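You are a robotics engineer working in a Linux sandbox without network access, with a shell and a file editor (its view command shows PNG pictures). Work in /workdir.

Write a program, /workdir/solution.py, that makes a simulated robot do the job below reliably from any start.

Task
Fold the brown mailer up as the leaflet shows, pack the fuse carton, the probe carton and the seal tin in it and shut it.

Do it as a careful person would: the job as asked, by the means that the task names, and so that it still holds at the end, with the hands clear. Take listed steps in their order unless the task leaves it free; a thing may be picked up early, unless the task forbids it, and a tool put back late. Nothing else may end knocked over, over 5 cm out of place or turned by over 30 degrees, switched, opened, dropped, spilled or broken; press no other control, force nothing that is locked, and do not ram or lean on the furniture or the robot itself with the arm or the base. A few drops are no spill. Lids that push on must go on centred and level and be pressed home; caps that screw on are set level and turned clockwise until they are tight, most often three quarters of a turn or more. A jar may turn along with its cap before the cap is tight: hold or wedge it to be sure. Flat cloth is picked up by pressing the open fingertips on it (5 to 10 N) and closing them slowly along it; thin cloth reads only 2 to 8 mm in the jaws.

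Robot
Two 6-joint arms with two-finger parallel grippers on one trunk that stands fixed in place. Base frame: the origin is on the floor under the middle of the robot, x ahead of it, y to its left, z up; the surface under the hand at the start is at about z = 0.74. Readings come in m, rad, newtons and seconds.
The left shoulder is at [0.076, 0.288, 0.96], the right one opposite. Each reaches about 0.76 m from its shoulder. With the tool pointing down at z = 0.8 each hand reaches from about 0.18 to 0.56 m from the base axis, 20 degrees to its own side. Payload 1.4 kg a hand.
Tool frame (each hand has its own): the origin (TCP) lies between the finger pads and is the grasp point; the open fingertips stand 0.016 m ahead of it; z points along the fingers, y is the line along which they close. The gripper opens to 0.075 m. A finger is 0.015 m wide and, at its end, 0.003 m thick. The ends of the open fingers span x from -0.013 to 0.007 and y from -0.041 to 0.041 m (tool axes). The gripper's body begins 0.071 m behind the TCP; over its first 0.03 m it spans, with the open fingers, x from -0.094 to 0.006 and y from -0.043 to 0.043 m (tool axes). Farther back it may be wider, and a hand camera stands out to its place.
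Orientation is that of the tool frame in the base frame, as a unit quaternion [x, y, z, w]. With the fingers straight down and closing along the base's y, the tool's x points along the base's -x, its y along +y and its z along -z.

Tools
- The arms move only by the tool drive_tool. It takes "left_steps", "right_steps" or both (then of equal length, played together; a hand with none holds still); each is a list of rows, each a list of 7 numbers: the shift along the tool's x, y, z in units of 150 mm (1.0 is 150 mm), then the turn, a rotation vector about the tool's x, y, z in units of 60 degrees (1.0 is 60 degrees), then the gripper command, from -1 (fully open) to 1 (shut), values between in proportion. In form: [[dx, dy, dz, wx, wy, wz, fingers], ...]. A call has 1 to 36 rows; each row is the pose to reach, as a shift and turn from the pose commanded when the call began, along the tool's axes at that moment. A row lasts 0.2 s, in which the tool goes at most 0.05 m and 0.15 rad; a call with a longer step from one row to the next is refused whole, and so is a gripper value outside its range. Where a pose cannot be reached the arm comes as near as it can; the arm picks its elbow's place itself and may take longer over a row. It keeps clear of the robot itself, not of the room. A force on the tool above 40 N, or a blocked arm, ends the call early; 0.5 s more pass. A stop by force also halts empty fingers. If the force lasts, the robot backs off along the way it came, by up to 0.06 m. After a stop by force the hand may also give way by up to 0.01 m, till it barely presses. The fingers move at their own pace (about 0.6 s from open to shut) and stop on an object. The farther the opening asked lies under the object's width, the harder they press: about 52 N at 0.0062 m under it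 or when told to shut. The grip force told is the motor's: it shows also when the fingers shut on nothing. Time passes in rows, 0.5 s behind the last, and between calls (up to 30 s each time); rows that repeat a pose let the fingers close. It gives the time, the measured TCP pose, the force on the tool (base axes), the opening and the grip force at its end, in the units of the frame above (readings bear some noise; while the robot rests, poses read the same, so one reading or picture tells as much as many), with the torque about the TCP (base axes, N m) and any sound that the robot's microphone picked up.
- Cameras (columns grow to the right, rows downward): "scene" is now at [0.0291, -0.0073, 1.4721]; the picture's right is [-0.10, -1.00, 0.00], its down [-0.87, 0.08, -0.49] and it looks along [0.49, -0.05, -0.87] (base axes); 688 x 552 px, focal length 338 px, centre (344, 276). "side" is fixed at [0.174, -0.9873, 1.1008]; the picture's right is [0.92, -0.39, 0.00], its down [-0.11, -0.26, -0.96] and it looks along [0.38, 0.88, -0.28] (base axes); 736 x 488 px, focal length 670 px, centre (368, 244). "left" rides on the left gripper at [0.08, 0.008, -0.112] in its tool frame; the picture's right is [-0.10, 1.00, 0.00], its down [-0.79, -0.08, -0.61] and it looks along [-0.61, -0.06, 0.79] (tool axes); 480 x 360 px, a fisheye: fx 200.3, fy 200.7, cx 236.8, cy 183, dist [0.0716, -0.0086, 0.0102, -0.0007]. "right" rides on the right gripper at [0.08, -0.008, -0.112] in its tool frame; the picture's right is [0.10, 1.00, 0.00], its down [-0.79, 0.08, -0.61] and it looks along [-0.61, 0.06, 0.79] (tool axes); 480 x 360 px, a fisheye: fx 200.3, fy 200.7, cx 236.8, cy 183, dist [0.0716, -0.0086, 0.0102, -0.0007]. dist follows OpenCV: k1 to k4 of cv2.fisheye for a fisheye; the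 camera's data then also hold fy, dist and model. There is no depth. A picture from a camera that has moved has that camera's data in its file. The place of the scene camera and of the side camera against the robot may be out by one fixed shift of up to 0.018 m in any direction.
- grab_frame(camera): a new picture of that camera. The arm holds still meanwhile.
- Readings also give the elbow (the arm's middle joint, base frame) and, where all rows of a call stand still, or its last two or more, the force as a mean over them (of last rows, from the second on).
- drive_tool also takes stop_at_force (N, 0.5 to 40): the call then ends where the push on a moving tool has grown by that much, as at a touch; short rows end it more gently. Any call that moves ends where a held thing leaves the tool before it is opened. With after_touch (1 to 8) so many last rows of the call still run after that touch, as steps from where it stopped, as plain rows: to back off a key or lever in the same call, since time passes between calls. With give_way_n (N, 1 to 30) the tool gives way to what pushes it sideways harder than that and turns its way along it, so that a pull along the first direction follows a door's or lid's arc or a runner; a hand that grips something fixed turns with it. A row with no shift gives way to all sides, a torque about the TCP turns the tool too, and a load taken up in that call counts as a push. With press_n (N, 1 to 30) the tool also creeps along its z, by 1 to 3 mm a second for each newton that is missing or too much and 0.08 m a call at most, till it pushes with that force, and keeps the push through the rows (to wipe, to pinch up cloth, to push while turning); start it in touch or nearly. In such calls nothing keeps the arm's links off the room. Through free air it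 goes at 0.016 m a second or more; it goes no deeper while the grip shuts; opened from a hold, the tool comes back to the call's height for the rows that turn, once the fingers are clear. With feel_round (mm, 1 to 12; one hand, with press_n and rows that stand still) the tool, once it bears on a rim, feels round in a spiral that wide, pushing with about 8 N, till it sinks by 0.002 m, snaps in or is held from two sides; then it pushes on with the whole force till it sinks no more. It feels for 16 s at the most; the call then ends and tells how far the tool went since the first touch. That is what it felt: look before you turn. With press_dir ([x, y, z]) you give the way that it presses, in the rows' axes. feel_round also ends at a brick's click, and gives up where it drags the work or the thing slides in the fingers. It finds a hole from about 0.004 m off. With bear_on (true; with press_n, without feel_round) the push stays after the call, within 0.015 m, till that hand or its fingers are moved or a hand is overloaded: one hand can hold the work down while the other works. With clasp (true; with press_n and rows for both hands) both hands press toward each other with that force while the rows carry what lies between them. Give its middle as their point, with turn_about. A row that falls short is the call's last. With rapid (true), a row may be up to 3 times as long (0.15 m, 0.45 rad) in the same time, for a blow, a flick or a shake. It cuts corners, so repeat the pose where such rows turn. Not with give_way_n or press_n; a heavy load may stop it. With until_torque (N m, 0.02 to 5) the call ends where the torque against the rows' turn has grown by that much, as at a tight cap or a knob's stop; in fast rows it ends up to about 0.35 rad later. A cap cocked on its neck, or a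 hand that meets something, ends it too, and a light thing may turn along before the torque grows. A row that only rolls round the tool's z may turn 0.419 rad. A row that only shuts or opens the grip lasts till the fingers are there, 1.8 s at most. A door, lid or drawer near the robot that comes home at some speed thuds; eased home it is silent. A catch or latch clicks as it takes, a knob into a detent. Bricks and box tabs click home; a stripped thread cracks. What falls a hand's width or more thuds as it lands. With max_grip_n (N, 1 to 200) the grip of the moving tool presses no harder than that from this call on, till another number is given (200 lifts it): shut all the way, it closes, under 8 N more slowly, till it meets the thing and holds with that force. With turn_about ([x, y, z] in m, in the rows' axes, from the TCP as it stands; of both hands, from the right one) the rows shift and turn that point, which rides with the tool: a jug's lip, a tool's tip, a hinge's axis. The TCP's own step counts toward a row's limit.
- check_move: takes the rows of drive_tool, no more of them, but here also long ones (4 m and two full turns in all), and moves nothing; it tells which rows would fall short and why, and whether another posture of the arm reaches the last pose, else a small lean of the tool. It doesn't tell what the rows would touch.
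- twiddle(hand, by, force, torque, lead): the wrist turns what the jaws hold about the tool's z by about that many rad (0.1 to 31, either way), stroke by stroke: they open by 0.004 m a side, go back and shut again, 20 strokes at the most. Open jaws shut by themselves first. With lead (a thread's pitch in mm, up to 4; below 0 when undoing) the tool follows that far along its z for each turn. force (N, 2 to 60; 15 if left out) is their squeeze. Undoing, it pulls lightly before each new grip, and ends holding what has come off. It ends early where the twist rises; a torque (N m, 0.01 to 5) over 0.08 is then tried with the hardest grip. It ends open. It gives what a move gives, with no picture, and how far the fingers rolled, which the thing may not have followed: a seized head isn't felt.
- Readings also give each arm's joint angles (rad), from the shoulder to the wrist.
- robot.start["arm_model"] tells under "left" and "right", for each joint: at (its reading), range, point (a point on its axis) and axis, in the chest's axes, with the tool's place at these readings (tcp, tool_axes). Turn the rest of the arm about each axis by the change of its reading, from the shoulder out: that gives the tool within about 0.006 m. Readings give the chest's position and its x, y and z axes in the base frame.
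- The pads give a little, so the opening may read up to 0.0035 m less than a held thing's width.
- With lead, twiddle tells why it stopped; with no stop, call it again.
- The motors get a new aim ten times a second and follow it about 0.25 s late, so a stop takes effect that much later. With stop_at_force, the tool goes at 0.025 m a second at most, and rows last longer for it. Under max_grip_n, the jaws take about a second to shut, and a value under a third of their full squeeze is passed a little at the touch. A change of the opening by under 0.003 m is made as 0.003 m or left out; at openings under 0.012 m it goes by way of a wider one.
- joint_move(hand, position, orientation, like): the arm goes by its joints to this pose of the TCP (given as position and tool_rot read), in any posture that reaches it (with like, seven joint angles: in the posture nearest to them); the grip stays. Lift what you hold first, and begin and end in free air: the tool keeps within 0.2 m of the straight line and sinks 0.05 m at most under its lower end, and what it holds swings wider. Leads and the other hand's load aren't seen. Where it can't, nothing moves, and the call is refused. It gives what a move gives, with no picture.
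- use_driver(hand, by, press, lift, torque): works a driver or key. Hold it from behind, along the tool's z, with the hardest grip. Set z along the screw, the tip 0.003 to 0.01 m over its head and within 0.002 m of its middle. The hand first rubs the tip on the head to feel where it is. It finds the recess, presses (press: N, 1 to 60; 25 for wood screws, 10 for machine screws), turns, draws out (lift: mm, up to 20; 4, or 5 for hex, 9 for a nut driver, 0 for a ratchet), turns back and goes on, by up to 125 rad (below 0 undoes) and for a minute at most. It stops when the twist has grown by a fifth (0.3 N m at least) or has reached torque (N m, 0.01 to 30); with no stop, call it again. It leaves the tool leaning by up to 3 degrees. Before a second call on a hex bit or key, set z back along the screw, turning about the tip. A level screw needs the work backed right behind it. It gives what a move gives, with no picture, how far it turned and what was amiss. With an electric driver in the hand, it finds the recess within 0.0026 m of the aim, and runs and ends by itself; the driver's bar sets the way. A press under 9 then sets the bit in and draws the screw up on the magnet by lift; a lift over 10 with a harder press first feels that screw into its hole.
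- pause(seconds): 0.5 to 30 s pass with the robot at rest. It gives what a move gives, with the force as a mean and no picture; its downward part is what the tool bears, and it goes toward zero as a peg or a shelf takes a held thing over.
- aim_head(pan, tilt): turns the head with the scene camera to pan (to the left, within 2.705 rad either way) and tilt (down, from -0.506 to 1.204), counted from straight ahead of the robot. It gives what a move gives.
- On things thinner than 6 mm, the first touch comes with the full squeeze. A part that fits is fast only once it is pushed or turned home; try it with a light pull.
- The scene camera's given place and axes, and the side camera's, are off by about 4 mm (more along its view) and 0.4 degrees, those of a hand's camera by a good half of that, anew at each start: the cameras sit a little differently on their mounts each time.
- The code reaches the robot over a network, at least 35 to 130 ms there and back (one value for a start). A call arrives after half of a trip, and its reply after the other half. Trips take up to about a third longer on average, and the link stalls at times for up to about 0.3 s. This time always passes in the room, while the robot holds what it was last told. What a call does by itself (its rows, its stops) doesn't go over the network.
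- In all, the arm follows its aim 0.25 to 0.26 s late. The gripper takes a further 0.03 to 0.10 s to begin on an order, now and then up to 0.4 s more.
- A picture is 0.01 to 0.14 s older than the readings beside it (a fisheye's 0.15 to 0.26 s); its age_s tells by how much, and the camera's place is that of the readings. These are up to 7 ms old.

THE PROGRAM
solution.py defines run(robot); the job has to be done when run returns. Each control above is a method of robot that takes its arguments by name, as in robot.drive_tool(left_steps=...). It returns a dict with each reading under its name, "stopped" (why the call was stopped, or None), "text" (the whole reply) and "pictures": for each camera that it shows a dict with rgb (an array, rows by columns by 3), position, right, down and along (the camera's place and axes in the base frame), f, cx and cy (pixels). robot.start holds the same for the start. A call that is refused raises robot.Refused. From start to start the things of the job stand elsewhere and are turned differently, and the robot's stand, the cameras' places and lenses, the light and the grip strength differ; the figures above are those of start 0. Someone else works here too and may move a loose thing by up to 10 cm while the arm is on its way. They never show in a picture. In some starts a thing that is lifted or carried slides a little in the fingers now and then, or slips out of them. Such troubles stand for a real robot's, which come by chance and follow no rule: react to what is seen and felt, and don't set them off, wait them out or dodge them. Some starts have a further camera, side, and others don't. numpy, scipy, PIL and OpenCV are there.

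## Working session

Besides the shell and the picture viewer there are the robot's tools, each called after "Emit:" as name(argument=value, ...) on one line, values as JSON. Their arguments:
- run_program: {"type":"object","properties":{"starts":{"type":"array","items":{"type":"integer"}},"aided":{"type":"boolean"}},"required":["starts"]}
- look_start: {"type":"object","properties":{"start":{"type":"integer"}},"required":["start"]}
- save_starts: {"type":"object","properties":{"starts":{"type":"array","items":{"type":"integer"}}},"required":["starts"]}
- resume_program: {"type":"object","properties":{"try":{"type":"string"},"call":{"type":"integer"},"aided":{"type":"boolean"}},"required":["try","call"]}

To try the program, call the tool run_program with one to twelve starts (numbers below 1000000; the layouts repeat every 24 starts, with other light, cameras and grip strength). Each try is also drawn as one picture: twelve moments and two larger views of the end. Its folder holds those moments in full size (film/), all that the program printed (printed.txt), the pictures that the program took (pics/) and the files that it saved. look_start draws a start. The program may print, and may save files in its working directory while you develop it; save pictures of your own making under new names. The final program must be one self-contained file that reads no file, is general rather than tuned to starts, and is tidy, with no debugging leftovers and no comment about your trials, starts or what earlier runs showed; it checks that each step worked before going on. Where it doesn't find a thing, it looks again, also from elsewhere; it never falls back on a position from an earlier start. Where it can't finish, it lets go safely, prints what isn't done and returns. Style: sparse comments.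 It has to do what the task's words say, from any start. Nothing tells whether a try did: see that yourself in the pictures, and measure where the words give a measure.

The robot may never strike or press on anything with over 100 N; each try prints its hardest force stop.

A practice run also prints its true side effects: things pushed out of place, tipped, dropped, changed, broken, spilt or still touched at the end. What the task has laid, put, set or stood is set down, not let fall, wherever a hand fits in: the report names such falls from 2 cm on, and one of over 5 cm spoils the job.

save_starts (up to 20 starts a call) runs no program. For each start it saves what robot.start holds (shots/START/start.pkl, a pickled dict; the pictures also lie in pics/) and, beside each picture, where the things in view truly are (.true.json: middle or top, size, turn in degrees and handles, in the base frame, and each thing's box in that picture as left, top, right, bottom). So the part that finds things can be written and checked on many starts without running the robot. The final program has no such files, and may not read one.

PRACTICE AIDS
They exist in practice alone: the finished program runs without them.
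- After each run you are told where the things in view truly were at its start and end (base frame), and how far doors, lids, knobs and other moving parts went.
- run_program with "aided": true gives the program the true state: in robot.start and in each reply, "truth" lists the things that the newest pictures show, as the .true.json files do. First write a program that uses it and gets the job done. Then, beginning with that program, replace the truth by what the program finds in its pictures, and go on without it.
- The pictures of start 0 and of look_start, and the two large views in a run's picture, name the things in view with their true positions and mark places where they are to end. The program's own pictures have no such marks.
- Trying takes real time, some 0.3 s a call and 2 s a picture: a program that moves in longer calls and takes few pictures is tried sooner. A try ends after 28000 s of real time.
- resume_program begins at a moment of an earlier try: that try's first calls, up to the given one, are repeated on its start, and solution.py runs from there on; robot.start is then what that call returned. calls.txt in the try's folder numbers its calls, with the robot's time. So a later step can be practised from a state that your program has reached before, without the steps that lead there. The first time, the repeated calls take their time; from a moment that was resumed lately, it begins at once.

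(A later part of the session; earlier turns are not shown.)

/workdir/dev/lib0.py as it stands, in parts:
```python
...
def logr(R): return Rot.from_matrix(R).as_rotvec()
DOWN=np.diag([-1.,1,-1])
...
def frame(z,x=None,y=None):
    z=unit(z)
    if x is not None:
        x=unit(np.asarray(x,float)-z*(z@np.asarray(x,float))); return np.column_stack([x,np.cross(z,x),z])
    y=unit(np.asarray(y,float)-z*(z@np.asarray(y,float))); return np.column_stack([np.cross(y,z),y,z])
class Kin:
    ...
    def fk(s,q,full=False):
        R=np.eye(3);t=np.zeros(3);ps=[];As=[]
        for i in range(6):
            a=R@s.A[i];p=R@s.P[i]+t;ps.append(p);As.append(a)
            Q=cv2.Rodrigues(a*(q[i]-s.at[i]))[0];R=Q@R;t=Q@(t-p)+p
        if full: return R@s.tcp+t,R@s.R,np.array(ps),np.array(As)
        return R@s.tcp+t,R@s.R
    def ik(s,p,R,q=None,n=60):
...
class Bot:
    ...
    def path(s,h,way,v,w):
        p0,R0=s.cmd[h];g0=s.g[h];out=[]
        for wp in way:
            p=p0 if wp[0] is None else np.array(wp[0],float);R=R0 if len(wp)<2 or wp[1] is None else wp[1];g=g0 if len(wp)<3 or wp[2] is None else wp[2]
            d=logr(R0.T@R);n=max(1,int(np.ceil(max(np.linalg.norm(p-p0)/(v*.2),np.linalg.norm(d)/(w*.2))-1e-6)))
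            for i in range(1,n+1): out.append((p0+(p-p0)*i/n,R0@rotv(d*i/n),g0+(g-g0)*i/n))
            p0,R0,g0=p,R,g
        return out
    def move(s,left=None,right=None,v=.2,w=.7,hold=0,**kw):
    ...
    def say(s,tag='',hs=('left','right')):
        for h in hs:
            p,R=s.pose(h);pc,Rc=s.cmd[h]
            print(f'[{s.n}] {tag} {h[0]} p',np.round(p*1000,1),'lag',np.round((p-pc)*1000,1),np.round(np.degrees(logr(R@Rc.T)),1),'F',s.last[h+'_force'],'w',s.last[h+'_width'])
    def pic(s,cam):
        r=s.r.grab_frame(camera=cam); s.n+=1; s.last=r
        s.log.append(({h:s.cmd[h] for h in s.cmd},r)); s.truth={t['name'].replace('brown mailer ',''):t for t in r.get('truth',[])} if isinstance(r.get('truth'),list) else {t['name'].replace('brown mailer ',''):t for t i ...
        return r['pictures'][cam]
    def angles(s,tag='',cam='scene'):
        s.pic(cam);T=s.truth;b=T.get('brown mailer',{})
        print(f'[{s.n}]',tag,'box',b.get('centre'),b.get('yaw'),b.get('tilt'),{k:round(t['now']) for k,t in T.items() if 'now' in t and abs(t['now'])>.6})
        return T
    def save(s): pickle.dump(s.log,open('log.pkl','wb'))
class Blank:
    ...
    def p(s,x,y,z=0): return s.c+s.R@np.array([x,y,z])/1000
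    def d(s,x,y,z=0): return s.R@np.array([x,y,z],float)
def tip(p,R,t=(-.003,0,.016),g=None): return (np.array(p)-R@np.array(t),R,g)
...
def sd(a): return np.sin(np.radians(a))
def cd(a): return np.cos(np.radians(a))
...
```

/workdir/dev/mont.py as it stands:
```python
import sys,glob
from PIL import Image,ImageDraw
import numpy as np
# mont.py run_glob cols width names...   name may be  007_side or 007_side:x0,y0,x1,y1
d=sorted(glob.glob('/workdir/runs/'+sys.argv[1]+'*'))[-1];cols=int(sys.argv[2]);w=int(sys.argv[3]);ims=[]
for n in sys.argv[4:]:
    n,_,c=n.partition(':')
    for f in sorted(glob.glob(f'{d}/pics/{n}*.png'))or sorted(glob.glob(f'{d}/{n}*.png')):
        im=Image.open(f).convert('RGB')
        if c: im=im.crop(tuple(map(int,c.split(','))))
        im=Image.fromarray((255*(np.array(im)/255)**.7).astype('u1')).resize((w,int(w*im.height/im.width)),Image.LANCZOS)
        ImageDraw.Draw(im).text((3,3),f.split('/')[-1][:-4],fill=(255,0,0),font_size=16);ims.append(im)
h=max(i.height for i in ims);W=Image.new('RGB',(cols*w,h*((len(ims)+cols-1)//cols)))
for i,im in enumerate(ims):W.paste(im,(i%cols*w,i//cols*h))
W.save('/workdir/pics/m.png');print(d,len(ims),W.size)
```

Emit:
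run_program(starts=[23], aided=true)

```text
start 23: the program ran to its end; ended at 104 s after 37 calls; force stops 0; side effects: spares box is still touched; picture: runs/007_start23/film.png
truly, at the start (base frame, m): brown mailer middle [0.431, 0.051, 0.741], turned 2.0 degrees; fuse carton middle [0.232, 0.382, 0.748], turned 14.0 degrees; brown mailer inside top [0.431, 0.055, 0.743], turned 2.0 degrees; probe carton middle [0.26, 0.316, 0.75], turned -177.0 degrees; seal tin middle [0.248, -0.416, 0.748], turned -86.0 degrees; brown mailer left front ear middle [0.311, -0.047, 0.741], turned to -0.0 degrees (shut 90.0, open 0.0); brown mailer left lid wing middle [0.313, 0.237, 0.741], turned to 0.0 degrees (shut 90.0, open 0.0); brown mailer left back ear middle [0.305, 0.141, 0.741], turned to 0.0 degrees (shut 90.0, open 0.0); brown mailer left wall top middle [0.261, 0.046, 0.741], turned to 0.0 degrees (shut 90.0, open 0.0); brown mailer left inner wall middle [0.224, 0.045, 0.741], turned to 0.0 degrees (shut 90.0, open 0.0); brown mailer left outer wall middle [0.298, 0.047, 0.741], turned to 0.0 degrees (shut 90.0, open 0.0); brown mailer lid middle [0.425, 0.24, 0.741], turned to -0.0 degrees (shut 90.0, open 0.0); brown mailer front wall middle [0.433, -0.045, 0.741], turned to 0.0 degrees (shut 90.0, open 0.0); brown mailer back wall middle [0.428, 0.146, 0.741], turned to -0.0 degrees (shut 90.0, open 0.0); brown mailer tuck flap middle [0.423, 0.33, 0.741], turned to -0.0 degrees (shut 90.0, open 0.0); brown mailer right lid wing middle [0.538, 0.244, 0.741], turned to 0.0 degrees (shut 90.0, open 0.0)
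truly, at the end (base frame, m): brown mailer middle [0.434, 0.052, 0.741], turned -1.0 degrees; fuse carton middle [0.232, 0.382, 0.748], turned 14.0 degrees; brown mailer inside top [0.434, 0.056, 0.743], turned -1.0 degrees; probe carton middle [0.26, 0.316, 0.75], turned -177.0 degrees; seal tin middle [0.248, -0.416, 0.748], turned -86.0 degrees; brown mailer right outer wall middle [0.567, 0.051, 0.741], turned to 0.0 degrees (shut 90.0, open 0.0); brown mailer left outer wall middle [0.302, 0.054, 0.741], turned to -0.0 degrees (shut 90.0, open 0.0); brown mailer left front ear middle [0.311, -0.041, 0.742], turned to 0.0 degrees (shut 90.0, open 0.0); brown mailer back wall middle [0.435, 0.148, 0.741], turned to -0.0 degrees (shut 90.0, open 0.0); brown mailer right wall top middle [0.604, 0.05, 0.741], turned to -0.0 degrees (shut 90.0, open 0.0); brown mailer right back ear middle [0.558, 0.145, 0.742], turned to 0.0 degrees (shut 90.0, open 0.0); brown mailer front wall middle [0.433, -0.043, 0.742], turned to 0.5 degrees (shut 90.0, open 0.0); brown mailer right front ear middle [0.556, -0.044, 0.742], turned to 0.0 degrees (shut 90.0, open 0.0); brown mailer left wall top middle [0.264, 0.054, 0.741], turned to 0.0 degrees (shut 90.0, open 0.0); brown mailer right inner wall middle [0.641, 0.05, 0.741], turned to 0.0 degrees (shut 90.0, open 0.0); brown mailer left back ear middle [0.313, 0.148, 0.742], turned to 0.0 degrees (shut 90.0, open 0.0)
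truly, parts that move: brown mailer left front ear turns from 90 (shut) to 0 (open) degrees: -0 at the start, -0 to -0 on the way, 0 at the end; brown mailer left lid wing turns from 90 (shut) to 0 (open) degrees: 0 at the start, 0 to 0 on the way, 0 at the end; brown mailer left back ear turns from 90 (shut) to 0 (open) degrees: 0 at the start, 0 to 0 on the way, 0 at the end; brown mailer left wall top turns from 90 (shut) to 0 (open) degrees: 0 at the start, 0 to 0 on the way, 0 at the end; brown mailer left inner wall turns from 90 (shut) to 0 (open) degrees: 0 at the start, 0 to 0 on the way, -0 at the end; brown mailer left outer wall turns from 90 (shut) to 0 (open) degrees: 0 at the start, 0 to 0 on the way, -0 at the end; brown mailer lid turns from 90 (shut) to 0 (open) degrees: -0 at the start, -0 to -0 on the way, -0 at the end; brown mailer front wall turns from 90 (shut) to 0 (open) degrees: 0 at the start, 0 to 0.5 on the way, 0.5 at the end
```

```bash
cd /workdir; d=$(ls -d runs/* | tail -1); cat $d/out.txt;  python3 dev/mont.py ${d#runs/} 6 260 0[1-9]?_right:100,30,420,270
```

```text
[1]  l p [490.3  46.6 758.3] lag [ 5.7 -5.  14.2] [-0.8 -0.9 -0.4] F [-1.4, 0.9, 2.9] w 0.0
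[1]  r p [ 261.4  -75.4 1007.7] lag [ 0.1 -0.1  0. ] [0. 0. 0.] F [0.6, -0.3, 0.7] w 0.075
[2] 12 r p [367.5 -55.1 774.3] lag [0.8 0.9 2.9] [-0.5 -0.3 -0.1] F [0.6, -0.5, 1.0] w 0.075
[3] in r p [363.9 -41.4 763.8] lag [-2.  -9.4  1.9] [-1.8  0.4 -0.2] F [-1.0, -1.7, 1.3] w 0.075
[5] up r p [365.8 -21.  802.9] lag [ 0.5 -4.  -4.5] [-0.7 -0.1 -0.2] F [-0.4, -0.6, -0.1] w 0.075
[6]  box [0.434, 0.053, 0.741] -1.0 0 {}
[7] 60 r p [366.6  -3.9 810.3] lag [ 1.8 -1.9  1.4] [-0.2 -0.7 -0.1] F [-0.6, -1.0, -0.9] w 0.075
[8]  box [0.434, 0.053, 0.741] -1.0 0 {}
[10] free box [0.434, 0.053, 0.741] -1.0 0 {}
[11] 80 r p [365.8  11.6 815.4] lag [ 1.5 -1.1  1.1] [ 0.2 -0.3  0. ] F [-1.8, -1.3, 0.0] w 0.075
[12]  box [0.434, 0.052, 0.741] -1.0 0 {}
[14] free box [0.434, 0.052, 0.741] -1.0 0 {}
[15] 100 r p [364.1  27.8 815.6] lag [ 0.3 -0.5  1.3] [ 0.3 -0.3  0. ] F [-1.4, -0.7, -0.2] w 0.075
[16]  box [0.434, 0.052, 0.741] -1.0 0 {}
[18] free box [0.434, 0.052, 0.741] -1.0 0 {}
[19] 120 r p [363.9  42.9 811.2] lag [ 0.7 -0.1  2.3] [ 0.3 -0.2 -0.1] F [0.4, -0.2, 0.6] w 0.075
[20]  box [0.434, 0.052, 0.741] -1.0 0 {}
[22] free box [0.434, 0.052, 0.741] -1.0 0 {}
[23] 140 r p [363.   54.6 801.2] lag [ 0.2 -0.3  2.3] [ 0.2  0.  -0. ] F [-1.1, -1.1, 0.7] w 0.075
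[24]  box [0.434, 0.052, 0.741] -1.0 0 {}
[26] free box [0.434, 0.052, 0.741] -1.0 0 {}
[27] 155 r p [362.3  56.6 795.4] lag [-0.3 -4.7  6.4] [-0.1  0.1 -0. ] F [-1.4, -3.5, 0.5] w 0.075
[28]  box [0.434, 0.052, 0.741] -1.0 0 {}
[30] free box [0.434, 0.052, 0.741] -1.0 0 {}
[31] 20 s box [0.434, 0.052, 0.741] -1.0 0 {}
[33]  box [0.434, 0.052, 0.741] -1.0 0 {}
[35] held box [0.434, 0.052, 0.741] -1.0 0 {}
/workdir/runs/007_start23 14 (1560, 585)
```

View /workdir/pics/m.png

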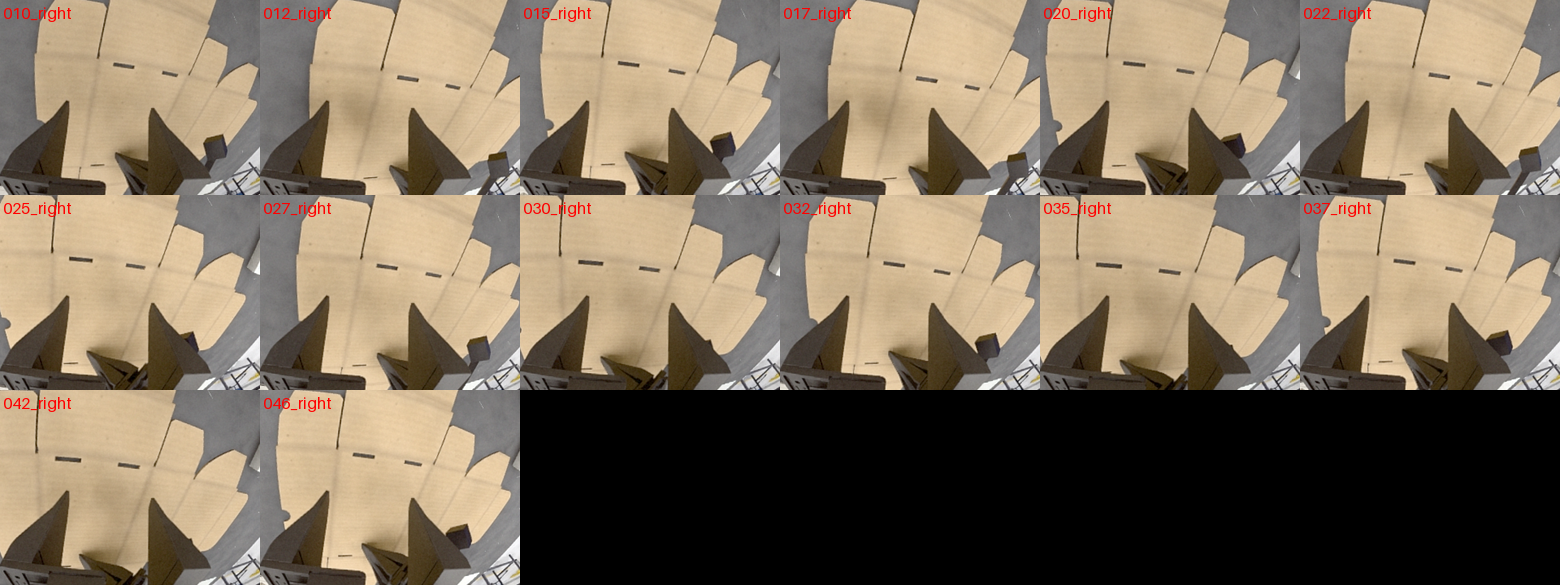

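```bash
cd /workdir; cat >> dev/lib0.py <<'E'
def press(b,h,F,k=700.):
    for _ in range(8):
        f=b.last[h+'_force'][2]
        if f>F-1: break
        b.move(**{h:[(b.cmd[h][0]-[0,0,min(.01,(F-f)/k)],)]},hold=2)
    b.say('press',[h])
def touch(b,h,F=2):
    for _ in range(20):
        b.move(**{h:[(b.cmd[h][0]-[0,0,.0015],)]},hold=2)
        if b.last[h+'_mean force'][2]>F: break
    b.say('touch',[h])
E
cat > solution.py <<'E'
import sys; sys.path.insert(0,'/workdir/dev')
from lib0 import *
def run(robot):
    b=Bot(robot); B=Blank((.431,.051),2)
    RL=frame([.1,-.6,-1],x=[-1,0,0]);X=-45
    b.move(left=[tip(B.p(X,35,80),RL,g=0),tip(B.p(X,35,15),RL),tip(B.p(X,35,0),RL)]); press(b,'left',10)
    tilt=12
    R=frame(B.d(0,sd(tilt),-cd(tilt)),x=B.d(-1,0,0))
    low=(-.003,.02*np.sign(-R[2,1]),.016)
    b.move(right=[tip(B.p(X,-138,60),R,low,.04),tip(B.p(X,-138,8),R,low)],hold=1); b.say(tilt,['right'])
    z=-2.5
    b.move(right=[tip(B.p(X,-138,z),R,low),tip(B.p(X,-110,z),R,low)],hold=2,v=.02); b.say('in',['right']); b.pic('right')
    def arc(a0,a1,r): return [tip(B.p(X,-61.5-r*cd(a),z+r*sd(a)+8*min(1,a/20)),R,low) for a in np.linspace(a0,a1,int(abs(a1-a0)/6)+2)]
    b.move(right=arc(0,20,50),hold=2); b.say('up',['right']); b.angles(cam='right')
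    b.move(right=arc(20,45,50),hold=2); b.say('up',['right']); b.angles(cam='right')
    a=45
    for A in (60,80,100,120,140):
        b.move(right=arc(a,A,45),hold=2); b.say(A,['right']); b.angles(cam='right'); a=max(10,A-45)
        b.move(right=arc(A,a,45),hold=2); b.angles('free',cam='right')
    robot.pause(seconds=20); b.angles('20 s')
    b.move(right=arc(a,140,45),hold=2); b.angles(cam='right');  robot.pause(seconds=20)
    b.move(right=arc(140,a,45),hold=2); b.angles('held',cam='right')
    b.move(right=[(b.cmd['right'][0]+[0,0,.07],),([.3,-.2,.9],)]); b.angles('clear')
    b.move(left=[(b.cmd['left'][0]+[0,0,.008],)],hold=2); b.say('light',['left'])
    b.move(left=[(b.cmd['left'][0]+[-.02,.03,0],)],hold=2,v=.05); b.say('drag',['left']); b.angles()
    b.move(left=[(b.cmd['left'][0]+[.02,-.06,0],)],hold=2,v=.05); b.say('drag',['left']); b.angles()
    b.save()
E
```

```text
(no output)
```

Emit:
run_program(starts=[23], aided=true)

```text
start 23: the program ran to its end; ended at 102 s after 46 calls; force stops 0; side effects: spares box is still touched; picture: runs/008_start23/film.png
truly, at the start (base frame, m): brown mailer middle [0.431, 0.051, 0.741], turned 2.0 degrees; fuse carton middle [0.232, 0.382, 0.748], turned 14.0 degrees; brown mailer inside top [0.431, 0.055, 0.743], turned 2.0 degrees; probe carton middle [0.26, 0.316, 0.75], turned -177.0 degrees; seal tin middle [0.248, -0.416, 0.748], turned -86.0 degrees; brown mailer left front ear middle [0.311, -0.047, 0.741], turned to -0.0 degrees (shut 90.0, open 0.0); brown mailer left lid wing middle [0.313, 0.237, 0.741], turned to 0.0 degrees (shut 90.0, open 0.0); brown mailer left back ear middle [0.305, 0.141, 0.741], turned to 0.0 degrees (shut 90.0, open 0.0); brown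 mailer left wall top middle [0.261, 0.046, 0.741], turned to 0.0 degrees (shut 90.0, open 0.0); brown mailer left inner wall middle [0.224, 0.045, 0.741], turned to 0.0 degrees (shut 90.0, open 0.0); brown mailer left outer wall middle [0.298, 0.047, 0.741], turned to 0.0 degrees (shut 90.0, open 0.0); brown mailer lid middle [0.425, 0.24, 0.741], turned to -0.0 degrees (shut 90.0, open 0.0); brown mailer front wall middle [0.433, -0.045, 0.741], turned to 0.0 degrees (shut 90.0, open 0.0); brown mailer back wall middle [0.428, 0.146, 0.741], turned to -0.0 degrees (shut 90.0, open 0.0); brown mailer tuck flap middle [0.423, 0.33, 0.741], turned to -0.0 degrees (shut 90.0, open 0.0); brown mailer right lid wing middle [0.538, 0.244, 0.741], turned to 0.0 degrees (shut 90.0, open 0.0)
truly, at the end (base frame, m): brown mailer middle [0.435, 0.022, 0.741], turned 6.0 degrees; fuse carton middle [0.232, 0.382, 0.748], turned 14.0 degrees; brown mailer inside top [0.435, 0.026, 0.743], turned 6.0 degrees; probe carton middle [0.26, 0.316, 0.75], turned -177.0 degrees; seal tin middle [0.248, -0.416, 0.748], turned -86.0 degrees; brown mailer back wall middle [0.426, 0.117, 0.741], turned to 0.0 degrees (shut 90.0, open 0.0); brown mailer left back ear middle [0.304, 0.103, 0.742], turned to 0.0 degrees (shut 90.0, open 0.0); brown mailer left outer wall middle [0.303, 0.009, 0.742], turned to 0.0 degrees (shut 90.0, open 0.0); brown mailer left wall top middle [0.266, 0.005, 0.742], turned to 0.0 degrees (shut 90.0, open 0.0); brown mailer lid middle [0.416, 0.21, 0.741], turned to 0.0 degrees (shut 90.0, open 0.0); brown mailer front wall middle [0.444, -0.073, 0.742], turned to 1.0 degrees (shut 90.0, open 0.0); brown mailer left lid wing middle [0.304, 0.2, 0.742],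 turned to 0.0 degrees (shut 90.0, open 0.0); brown mailer left front ear middle [0.322, -0.084, 0.742], turned to -0.0 degrees (shut 90.0, open 0.0); brown mailer right back ear middle [0.548, 0.128, 0.742], turned to 0.0 degrees (shut 90.0, open 0.0); brown mailer left inner wall middle [0.229, 0.001, 0.742], turned to 0.0 degrees (shut 90.0, open 0.0); brown mailer right outer wall middle [0.567, 0.035, 0.742], turned to 0.0 degrees (shut 90.0, open 0.0)
truly, parts that move: brown mailer left front ear turns from 90 (shut) to 0 (open) degrees: -0 at the start, -0 to -0 on the way, -0 at the end; brown mailer left lid wing turns from 90 (shut) to 0 (open) degrees: 0 at the start, 0 to 0 on the way, 0 at the end; brown mailer left back ear turns from 90 (shut) to 0 (open) degrees: 0 at the start, 0 to 0 on the way, 0 at the end; brown mailer left wall top turns from 90 (shut) to 0 (open) degrees: 0 at the start, 0 to 0 on the way, 0 at the end; brown mailer left inner wall turns from 90 (shut) to 0 (open) degrees: 0 at the start, 0 to 0 on the way, 0 at the end; brown mailer left outer wall turns from 90 (shut) to 0 (open) degrees: 0 at the start, 0 to 0 on the way, 0 at the end; brown mailer lid turns from 90 (shut) to 0 (open) degrees: -0 at the start, -0 to -0 on the way, 0 at the end; brown mailer front wall turns from 90 (shut) to 0 (open) degrees: 0 at the start, 0 to 1 on the way, 1 at the end
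```

```bash
cd /workdir; d=$(ls -d runs/* | tail -1); cat $d/out.txt;  python3 dev/mont.py ${d#runs/} 6 260 0[1-9]?_right:100,30,420,270
```

```text
[5] press l p [382.6  86.7 753.8] lag [ 2.2 -5.8 20.4] [-3.2  0.7 -0. ] F [-1.4, 4.1, 9.6] w 0.0
[6] 12 r p [389.3 -72.1 771.4] lag [2.  0.3 3.6] [-0.2 -0.8 -0.2] F [-0.9, -0.2, 0.1] w 0.0398
[7] in r p [386.9 -63.4 759.7] lag [  0.6 -19.    2.4] [-3.4  0.1 -0.6] F [-1.0, -5.2, 3.1] w 0.0402
[9] up r p [386.7 -47.6 779.1] lag [ 0.5 -4.7 -3.3] [-1.  -0.2  0.2] F [-0.5, -1.4, -0.6] w 0.0398
[10]  box [0.432, 0.047, 0.741] 2.0 0 {'front wall': 1}
[11] up r p [386.2 -34.2 796.2] lag [ 0.4 -3.  -4.5] [-0.8  0.  -0.2] F [-0.7, 0.3, -0.2] w 0.0398
[12]  box [0.432, 0.047, 0.741] 2.0 0 {'front wall': 1}
[13] 60 r p [385.3 -21.2 804.2] lag [-0.1 -2.8 -0.1] [-0.5 -0.3 -0.1] F [-1.5, -0.2, -0.2] w 0.0398
[14]  box [0.432, 0.047, 0.741] 2.0 0 {'front wall': 1}
[16] free box [0.432, 0.047, 0.741] 2.0 0 {'front wall': 1}
[17] 80 r p [385.6  -5.7 810.7] lag [ 0.7 -2.   1.1] [-0.  -0.3  0. ] F [-0.8, -1.4, -0.3] w 0.0398
[18]  box [0.432, 0.047, 0.741] 2.0 0 {'front wall': 1}
[20] free box [0.432, 0.047, 0.741] 2.0 0 {'front wall': 1}
[21] 100 r p [385.8  11.4 810.9] lag [ 1.5 -0.5  1.3] [ 0.2 -0.2  0.1] F [-0.5, -1.4, 0.6] w 0.0398
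[22]  box [0.432, 0.047, 0.741] 2.0 0 {'front wall': 1}
[24] free box [0.432, 0.047, 0.741] 2.0 0 {'front wall': 1}
[25] 120 r p [384.9  25.7 805.9] lag [ 1.1 -0.9  1.6] [ 0.2 -0.2  0.1] F [-1.6, -1.1, -0.1] w 0.0398
[26]  box [0.432, 0.047, 0.741] 2.0 0 {'front wall': 1}
[28] free box [0.432, 0.047, 0.741] 2.0 0 {'front wall': 1}
[29] 140 r p [383.6  36.7 796. ] lag [ 0.2 -1.8  1.8] [ 0.1  0.1 -0. ] F [-1.8, -1.6, 0.5] w 0.0398
[30]  box [0.432, 0.047, 0.741] 2.0 0 {'front wall': 1}
[32] free box [0.432, 0.047, 0.741] 2.0 0 {'front wall': 1}
[33] 20 s box [0.432, 0.047, 0.741] 2.0 0 {'front wall': 1}
[35]  box [0.432, 0.047, 0.741] 2.0 0 {'front wall': 1}
[37] held box [0.432, 0.046, 0.741] 2.0 0 {'front wall': 1}
[39] clear box [0.432, 0.046, 0.741] 2.0 0 {'front wall': 1}
[40] light l p [383.2  85.8 754.4] lag [ 2.8 -6.7 13. ] [-3.6  0.7 -0. ] F [0.3, 1.2, 6.9] w 0.0
[41] drag l p [372.1 108.5 754.9] lag [ 11.7 -14.   13.5] [-3.7 -1.7 -0.2] F [1.8, -2.7, 1.9] w 0.0
[42]  box [0.421, 0.059, 0.741] 0.0 0 {'front wall': 1}
[43] drag l p [384.8  59.9 755.8] lag [ 4.4 -2.6 14.4] [-2.  -0.   0.3] F [-1.5, 2.3, 5.6] w 0.0
[44]  box [0.435, 0.022, 0.741] 6.0 0 {'front wall': 1}
/workdir/runs/008_start23 15 (1560, 585)
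```

View /workdir/pics/m.png

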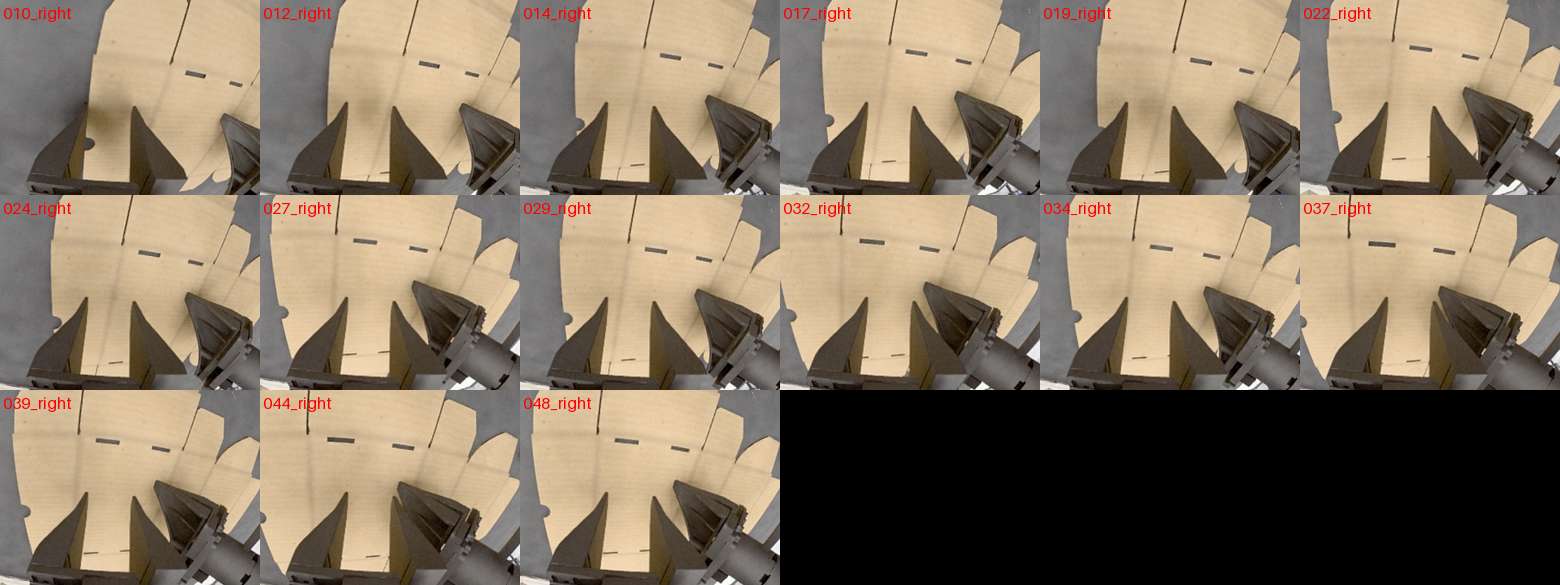

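```bash
cd /workdir
cat > solution.py <<'E'
import sys; sys.path.insert(0,'/workdir/dev')
from lib0 import *
def run(robot):
    b=Bot(robot); B=Blank((.389,.022),-112)
    # front wall by left hand
    RR=frame([.1,.6,-1],x=[-1,0,0])
    tilt=12; X=-35
    R=frame(B.d(0,sd(tilt),-cd(tilt)),x=B.d(-1,0,0))
    low=(-.003,.02*np.sign(-R[2,1]),.016)
    b.move(right=[tip(B.p(40,-20,80),RR,g=0),tip(B.p(40,-20,15),RR),tip(B.p(40,-20,0),RR)]); press(b,'right',18)
    b.move(left=[tip(B.p(X,-138,60),R,low,.04),tip(B.p(X,-138,4),R,low)],hold=1); touch(b,'left',1.5); b.pic('left')
    p0=b.cmd['left'][0]
    for i in range(1,12):
        b.move(left=[(p0+B.d(0,.004*i,0),)],hold=2)
        f=np.array(b.last['left_mean force'])
        if f@B.d(0,-1,0)>8: break
    b.say(i,['left']); b.angles(cam='left'); p0=b.cmd['left'][0]
    for z in (3,6,9,12,15,18,22,26,32,40,50):
        b.move(left=[(p0+B.d(0,(68-np.sqrt(68**2-max(0,z-8)**2))/1000,z/1000),)],hold=2); b.say(z,['left']); b.angles(cam='left')
    b.move(left=[(p0+B.d(0,-.04,.07),)],hold=2); b.angles(cam='left')
    b.move(left=[([.3,.2,.9],)],right=[(b.cmd['right'][0]+[0,0,.1],)]); T=b.angles()['brown mailer']; B=Blank(T['centre'],T['yaw'])
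    RL=frame([.2,-.6,-1],x=[-1,0,0])
    b.move(right=[([.3,-.2,.9],DOWN,.075)])
    b.move(left=[tip(B.p(0,0,80),RL,g=0),tip(B.p(0,0,15),RL),tip(B.p(0,0,0),RL)]); press(b,'left',12)
    R=frame(B.d(-sd(tilt),0,-cd(tilt)),x=B.d(0,-1,0))
    low=(-.003,.02*np.sign(-R[2,1]),.016)
    b.move(right=[tip(B.p(245,0,60),R,low,.04),tip(B.p(245,0,4),R,low)],hold=1); touch(b,'right',1.5); z=-2
    b.move(right=[tip(B.p(219,0,z),R,low)],hold=2,v=.02); b.say('in',['right'])
    def arc(a0,a1,r): return [tip(B.p(98.4+r*cd(a),0,z+r*sd(a)),R,low) for a in np.linspace(a0,a1,int(abs(a1-a0)/3)+2)[1:]]
    b.move(right=arc(0,30,120),hold=2,v=.04); b.say('up',['right']); b.angles(cam='right')
    for x,h in((180,65),(150,70),(120,70),(90,70),(150,70),(190,70),(250,70)):
        b.move(right=[tip(B.p(x,0,h),R,low)],hold=2,v=.05); b.say(x,['right']); b.angles(cam='right')
    b.save()
E
```

```text
(no output)
```

Emit:
run_program(starts=[10], aided=true)

```text
start 10: the program ran to its end; ended at 85 s after 76 calls; force stops 0; side effects: spares box is still touched; picture: runs/009_start10/film.png
truly, at the start (base frame, m): brown mailer middle [0.389, 0.022, 0.741], turned -112.0 degrees; fuse carton middle [0.289, 0.376, 0.748], turned 46.0 degrees; brown mailer inside top [0.393, 0.021, 0.743], turned -112.0 degrees; probe carton middle [0.585, 0.377, 0.75], turned 176.0 degrees; seal tin middle [0.393, -0.28, 0.748], turned -73.0 degrees; brown mailer left front ear middle [0.347, 0.171, 0.741], turned to -0.0 degrees (shut 90.0, open 0.0); brown mailer left inner wall middle [0.465, 0.214, 0.741], turned to 0.0 degrees (shut 90.0, open 0.0); brown mailer left wall top middle [0.452, 0.18, 0.741], turned to 0.0 degrees (shut 90.0, open 0.0); brown mailer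 left outer wall middle [0.438, 0.145, 0.741], turned to 0.0 degrees (shut 90.0, open 0.0); brown mailer front wall middle [0.3, 0.057, 0.741], turned to 0.0 degrees (shut 90.0, open 0.0); brown mailer left back ear middle [0.522, 0.101, 0.741], turned to 0.0 degrees (shut 90.0, open 0.0); brown mailer right inner wall middle [0.313, -0.17, 0.741], turned to 0.0 degrees (shut 90.0, open 0.0); brown mailer back wall middle [0.478, -0.013, 0.741], turned to -0.0 degrees (shut 90.0, open 0.0); brown mailer right wall top middle [0.326, -0.136, 0.741], turned to 0.0 degrees (shut 90.0, open 0.0); brown mailer right back ear middle [0.431, -0.127, 0.741], turned to 0.0 degrees (shut 90.0, open 0.0); brown mailer right front ear middle [0.256, -0.057, 0.741], turned to -0.0 degrees (shut 90.0, open 0.0)
truly, at the end (base frame, m): brown mailer middle [0.408, 0.037, 0.741], turned -113.0 degrees; fuse carton middle [0.289, 0.376, 0.748], turned 46.0 degrees; brown mailer inside top [0.412, 0.036, 0.743], turned -113.0 degrees; probe carton middle [0.585, 0.377, 0.75], turned 176.0 degrees; seal tin middle [0.393, -0.28, 0.748], turned -73.0 degrees; brown mailer front wall middle [0.321, 0.074, 0.742], turned to 1.2 degrees (shut 90.0, open 0.0); brown mailer right inner wall middle [0.328, -0.153, 0.742], turned to -0.0 degrees (shut 90.0, open 0.0); brown mailer right wall top middle [0.342, -0.119, 0.742], turned to -0.0 degrees (shut 90.0, open 0.0); brown mailer back wall middle [0.497, 0.0, 0.741], turned to -0.0 degrees (shut 90.0, open 0.0); brown mailer left outer wall middle [0.46, 0.159, 0.741], turned to 0.0 degrees (shut 90.0, open 0.0); brown mailer right outer wall middle [0.357, -0.085, 0.742], turned to 0.0 degrees (shut 90.0, open 0.0); brown mailer left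 front ear middle [0.369, 0.187, 0.742], turned to 0.0 degrees (shut 90.0, open 0.0); brown mailer left back ear middle [0.543, 0.114, 0.742], turned to 0.0 degrees (shut 90.0, open 0.0); brown mailer right front ear middle [0.274, -0.039, 0.742], turned to 0.0 degrees (shut 90.0, open 0.0); brown mailer left wall top middle [0.474, 0.194, 0.742], turned to -0.0 degrees (shut 90.0, open 0.0); brown mailer right back ear middle [0.448, -0.112, 0.742], turned to 0.0 degrees (shut 90.0, open 0.0)
truly, parts that move: brown mailer left front ear turns from 90 (shut) to 0 (open) degrees: -0 at the start, -0 to -0 on the way, 0 at the end; brown mailer left inner wall turns from 90 (shut) to 0 (open) degrees: 0 at the start, 0 to 0 on the way, -0 at the end; brown mailer left wall top turns from 90 (shut) to 0 (open) degrees: 0 at the start, 0 to 0 on the way, -0 at the end; brown mailer left outer wall turns from 90 (shut) to 0 (open) degrees: 0 at the start, 0 to 0 on the way, 0 at the end; brown mailer front wall turns from 90 (shut) to 0 (open) degrees: 0 at the start, 0 to 1.8 on the way, 1.2 at the end; brown mailer left back ear turns from 90 (shut) to 0 (open) degrees: 0 at the start, 0 to 0 on the way, 0 at the end; brown mailer right inner wall turns from 90 (shut) to 0 (open) degrees: 0 at the start, 0 to 0 on the way, -0 at the end; brown mailer back wall turns from 90 (shut) to 0 (open) degrees: -0 at the start, -0 to -0 on the way, -0 at the end
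```

```bash
cd /workdir; d=$(ls -d runs/* | tail -1); cat $d/out.txt;  python3 dev/mont.py ${d#runs/} 8 240 0[1-9]?_left:100,30,420,270 0[1-9]?_right:100,30,420,270
```

```text
[8] press r p [368.7   8.8 752.7] lag [17.6 24.5 48. ] [ 9.1 -2.   0.9] F [-2.1, -6.4, 17.7] w 0.0
[13] touch l p [291.1 101.7 760.5] lag [ 0.8 -1.1  2.7] [-0.1 -0.1  0.3] F [-0.8, 1.1, 3.1] w 0.0389
[24] 10 l p [297.1 101.5 757.9] lag [-30.3  13.6   0.1] [3.  6.2 0.1] F [-7.7, 1.3, 8.0] w 0.0394
[25]  box [0.401, 0.05, 0.741] -112.0 0 {}
[26] 3 l p [303.1 101.5 758.7] lag [-24.3  13.6  -2.1] [2.6 5.1 0.4] F [-4.3, 1.3, 4.3] w 0.0394
[27]  box [0.404, 0.05, 0.741] -113.0 0 {}
[28] 6 l p [305.9 102.3 759.1] lag [-21.5  14.4  -4.7] [2.5 4.7 0.6] F [-3.1, 1.8, 1.5] w 0.0394
[29]  box [0.406, 0.05, 0.741] -113.0 0 {}
[30] 9 l p [306.  102.3 759.3] lag [-21.4  14.4  -7.5] [2.5 4.7 0.6] F [-3.1, 1.9, 0.1] w 0.0394
[31]  box [0.406, 0.05, 0.741] -113.0 0 {}
[32] 12 l p [306.  102.2 759.5] lag [-21.5  14.4 -10.3] [2.5 4.7 0.6] F [-2.7, 1.0, 0.2] w 0.0394
[33]  box [0.406, 0.05, 0.741] -113.0 0 {}
[34] 15 l p [306.2 102.2 761.8] lag [-21.6  14.5 -11. ] [2.5 4.7 0.6] F [-1.1, 1.7, -1.8] w 0.0394
[35]  box [0.406, 0.05, 0.741] -113.0 0 {'front wall': 2}
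[36] 18 l p [321.3  90.6 771.1] lag [-6.8  3.  -4.7] [0.5 1.4 0.3] F [-0.2, 0.1, 0.0] w 0.0389
[37]  box [0.407, 0.05, 0.741] -114.0 0 {'front wall': 1}
[38] 22 l p [324.4  87.6 776.1] lag [-4.4  0.3 -3.7] [-0.1  0.7  0.2] F [0.7, 0.0, -1.7] w 0.0389
[39]  box [0.407, 0.05, 0.741] -114.0 0 {'front wall': 1}
[40] 26 l p [326.   86.8 780.7] lag [-3.7 -0.2 -3.1] [-0.3  0.6  0.1] F [0.3, 0.6, -1.1] w 0.0389
[41]  box [0.407, 0.05, 0.741] -114.0 0 {'front wall': 1}
[42] 32 l p [328.5  86.3 786.8] lag [-3.   0.1 -3. ] [-0.2  0.5  0. ] F [-1.0, 0.4, -0.4] w 0.0389
[43]  box [0.407, 0.05, 0.741] -114.0 0 {'front wall': 1}
[44] 40 l p [332.   84.4 795.2] lag [-2.8 -0.5 -2.6] [-0.2  0.5  0. ] F [0.3, 0.1, -0.2] w 0.0389
[45]  box [0.407, 0.05, 0.741] -114.0 0 {'front wall': 1}
[46] 50 l p [337.7  82.9 805.5] lag [-3.2  0.5 -2.3] [-0.2  0.4 -0.1] F [-0.2, -0.7, -0.5] w 0.0389
[47]  box [0.407, 0.05, 0.741] -114.0 0 {'front wall': 1}
[49]  box [0.407, 0.05, 0.741] -114.0 0 {'front wall': 1}
[51]  box [0.403, 0.046, 0.742] -113.0 0 {'front wall': 1}
[55] press l p [402.4  45.5 759.1] lag [ 5.1 -8.4 24.7] [-3.4 -0.7 -0.4] F [-3.4, 3.3, 11.1] w 0.0
[59] touch r p [ 312.7 -163.1  762.4] lag [1.8 0.3 3.1] [-0.2 -0.1  0.1] F [-0.2, 0.1, 1.4] w 0.0403
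[60] in r p [ 312.5 -158.9  760.8] lag [ -8.5 -19.4   3. ] [-4.4  1.9  0.1] F [-0.6, -6.5, 8.5] w 0.0406
[61] up r p [ 327.  -127.1  814.3] lag [-0.5 -3.  -3.5] [-0.8  0.3 -0.1] F [0.5, -0.1, -0.1] w 0.0403
[62]  box [0.408, 0.037, 0.741] -113.0 0 {'front wall': 1}
[63] 180 r p [ 336.7 -104.8  824.5] lag [ 0.4 -1.2 -0.3] [-0.1 -0.2  0. ] F [-0.5, -0.7, -0.5] w 0.0403
[64]  box [0.408, 0.037, 0.741] -113.0 0 {'front wall': 1}
[65] 150 r p [348.4 -77.1 830.6] lag [ 0.4 -1.1  0.8] [ 0.3 -0.1  0. ] F [-1.4, -1.0, 0.7] w 0.0403
[66]  box [0.408, 0.037, 0.741] -113.0 0 {'front wall': 1}
[67] 120 r p [360.2 -47.6 830.4] lag [0.5 0.7 0.6] [ 0.3 -0.1  0. ] F [-1.5, -0.4, -0.2] w 0.0403
[68]  box [0.408, 0.037, 0.741] -113.0 0 {'front wall': 1}
[69] 90 r p [371.3 -21.  831.6] lag [-0.1 -0.3  1.8] [0.3 0.  0. ] F [-0.5, -1.2, -0.9] w 0.0403
[70]  box [0.408, 0.037, 0.741] -113.0 0 {'front wall': 1}
[71] 150 r p [347.7 -76.  828. ] lag [-0.3 -0.  -1.8] [-0.5  0.3 -0.1] F [1.6, 1.1, -1.1] w 0.0403
[72]  box [0.408, 0.037, 0.741] -113.0 0 {'front wall': 1}
[73] 190 r p [ 333.9 -112.   828.6] lag [ 1.6  0.8 -1.2] [-0.3  0.2 -0.1] F [2.6, 1.7, -1.8] w 0.0403
[74]  box [0.408, 0.037, 0.741] -113.0 0 {'front wall': 1}
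[75] 250 r p [ 308.7 -167.3  829.5] lag [-0.2  0.7 -0.3] [-0.3  0.4 -0. ] F [0.6, 0.5, -0.9] w 0.0403
[76]  box [0.408, 0.037, 0.741] -113.0 0 {'front wall': 1}
/workdir/runs/009_start10 22 (1920, 540)
```

View /workdir/pics/m.png

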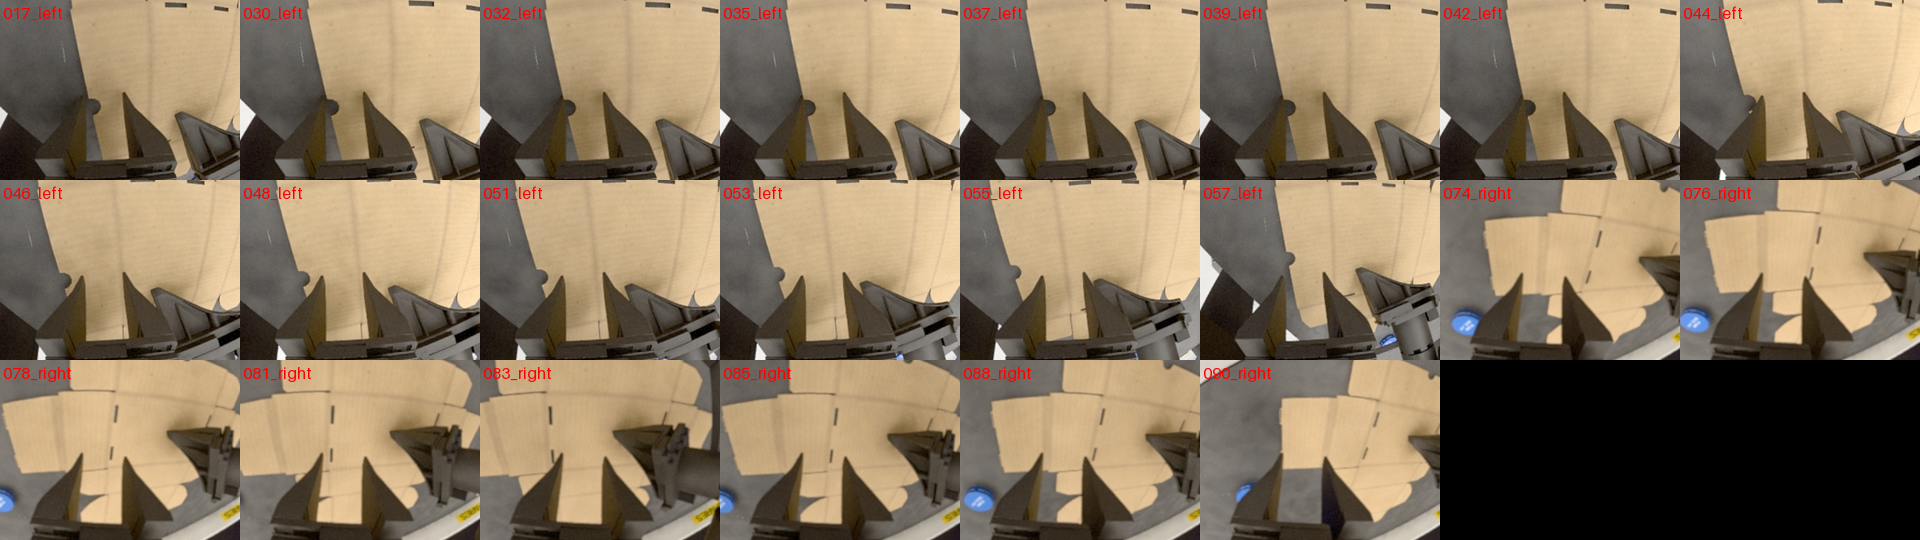

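```bash
cd /workdir
cat > dev/stiff.py <<'E'
import sys,glob;sys.path.insert(0,'/workdir/dev')
import os;os.chdir('/tmp')
from lib0 import *
print=builtins.print
s=pickle.load(open('/workdir/shots/0/start.pkl','rb'))
K={h:Kin(s['arm_model'][h]) for h in('left','right')}
D=[];fk=[]
for f in sorted(glob.glob('/workdir/runs/00[4-9]*/log.pkl')):
    for cmd,r in pickle.load(open(f,'rb')):
        for h in K:
            q=np.array(r[h+'_joint angles'])[Kin.J]; p,R,ps,As=K[h].fk(q,True)
            fk.append(np.r_[p-r[h+'_position'],logr(R@Rot.from_quat(r[h+'_tool_rot']).as_matrix().T)])
            if h+'_mean force' not in r: continue
            q,_=K[h].ik(np.array(r[h+'_position']),Rot.from_quat(r[h+'_tool_rot']).as_matrix(),q)
            qc,e=K[h].ik(*cmd[h],q)
            J=np.vstack([np.cross(As,p-ps).T,As.T])
            tau=J.T@np.r_[r[h+'_mean force'],r.get(h+'_mean torque',r[h+'_torque'])]
            D.append(np.r_[q-qc,tau])
D=np.array(D);print(len(D),np.mean(fk,0),np.std(fk,0)); print([k for k in r if k!='truth'])
for j in range(6):
    d,t=D[:,j],D[:,6+j];k=t@d/(d@d);print(j,'k',k,t@t/(t@d),'res',np.std(t-k*d),'range',abs(t).max(),'median|dq|',np.degrees(np.median(abs(d))))
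import PIL.Image,PIL.ImageDraw
im=PIL.Image.new('RGB',(1200,800),'white');dr=PIL.ImageDraw.Draw(im)
for j in range(6):
    d,t=D[:,j],D[:,6+j];x0,y0=j%3*400+200,j//3*400+200
    dr.line([x0-190,y0,x0+190,y0],'gray');dr.line([x0,y0-190,x0,y0+190],'gray');dr.text((x0-190,y0-190),f'j{j} dq {np.degrees(abs(d).max()):.1f}deg tau {abs(t).max():.2f}','black')
    for a,b in zip(d/abs(d).max()*190,t/abs(t).max()*190): dr.ellipse([x0+a-1,y0-b-1,x0+a+1,y0-b+1],'blue')
im.save('/workdir/pics/m.png')
E
python3 dev/stiff.py
```

```text
Traceback (most recent call last):
  File "/workdir/dev/stiff.py", line 11, in <module>
    q=np.array(r[h+'_joint angles'])[Kin.J]; p,R,ps,As=K[h].fk(q,True)
               ~^^^^^^^^^^^^^^^^^^^
KeyError: 'left_joint angles'
```

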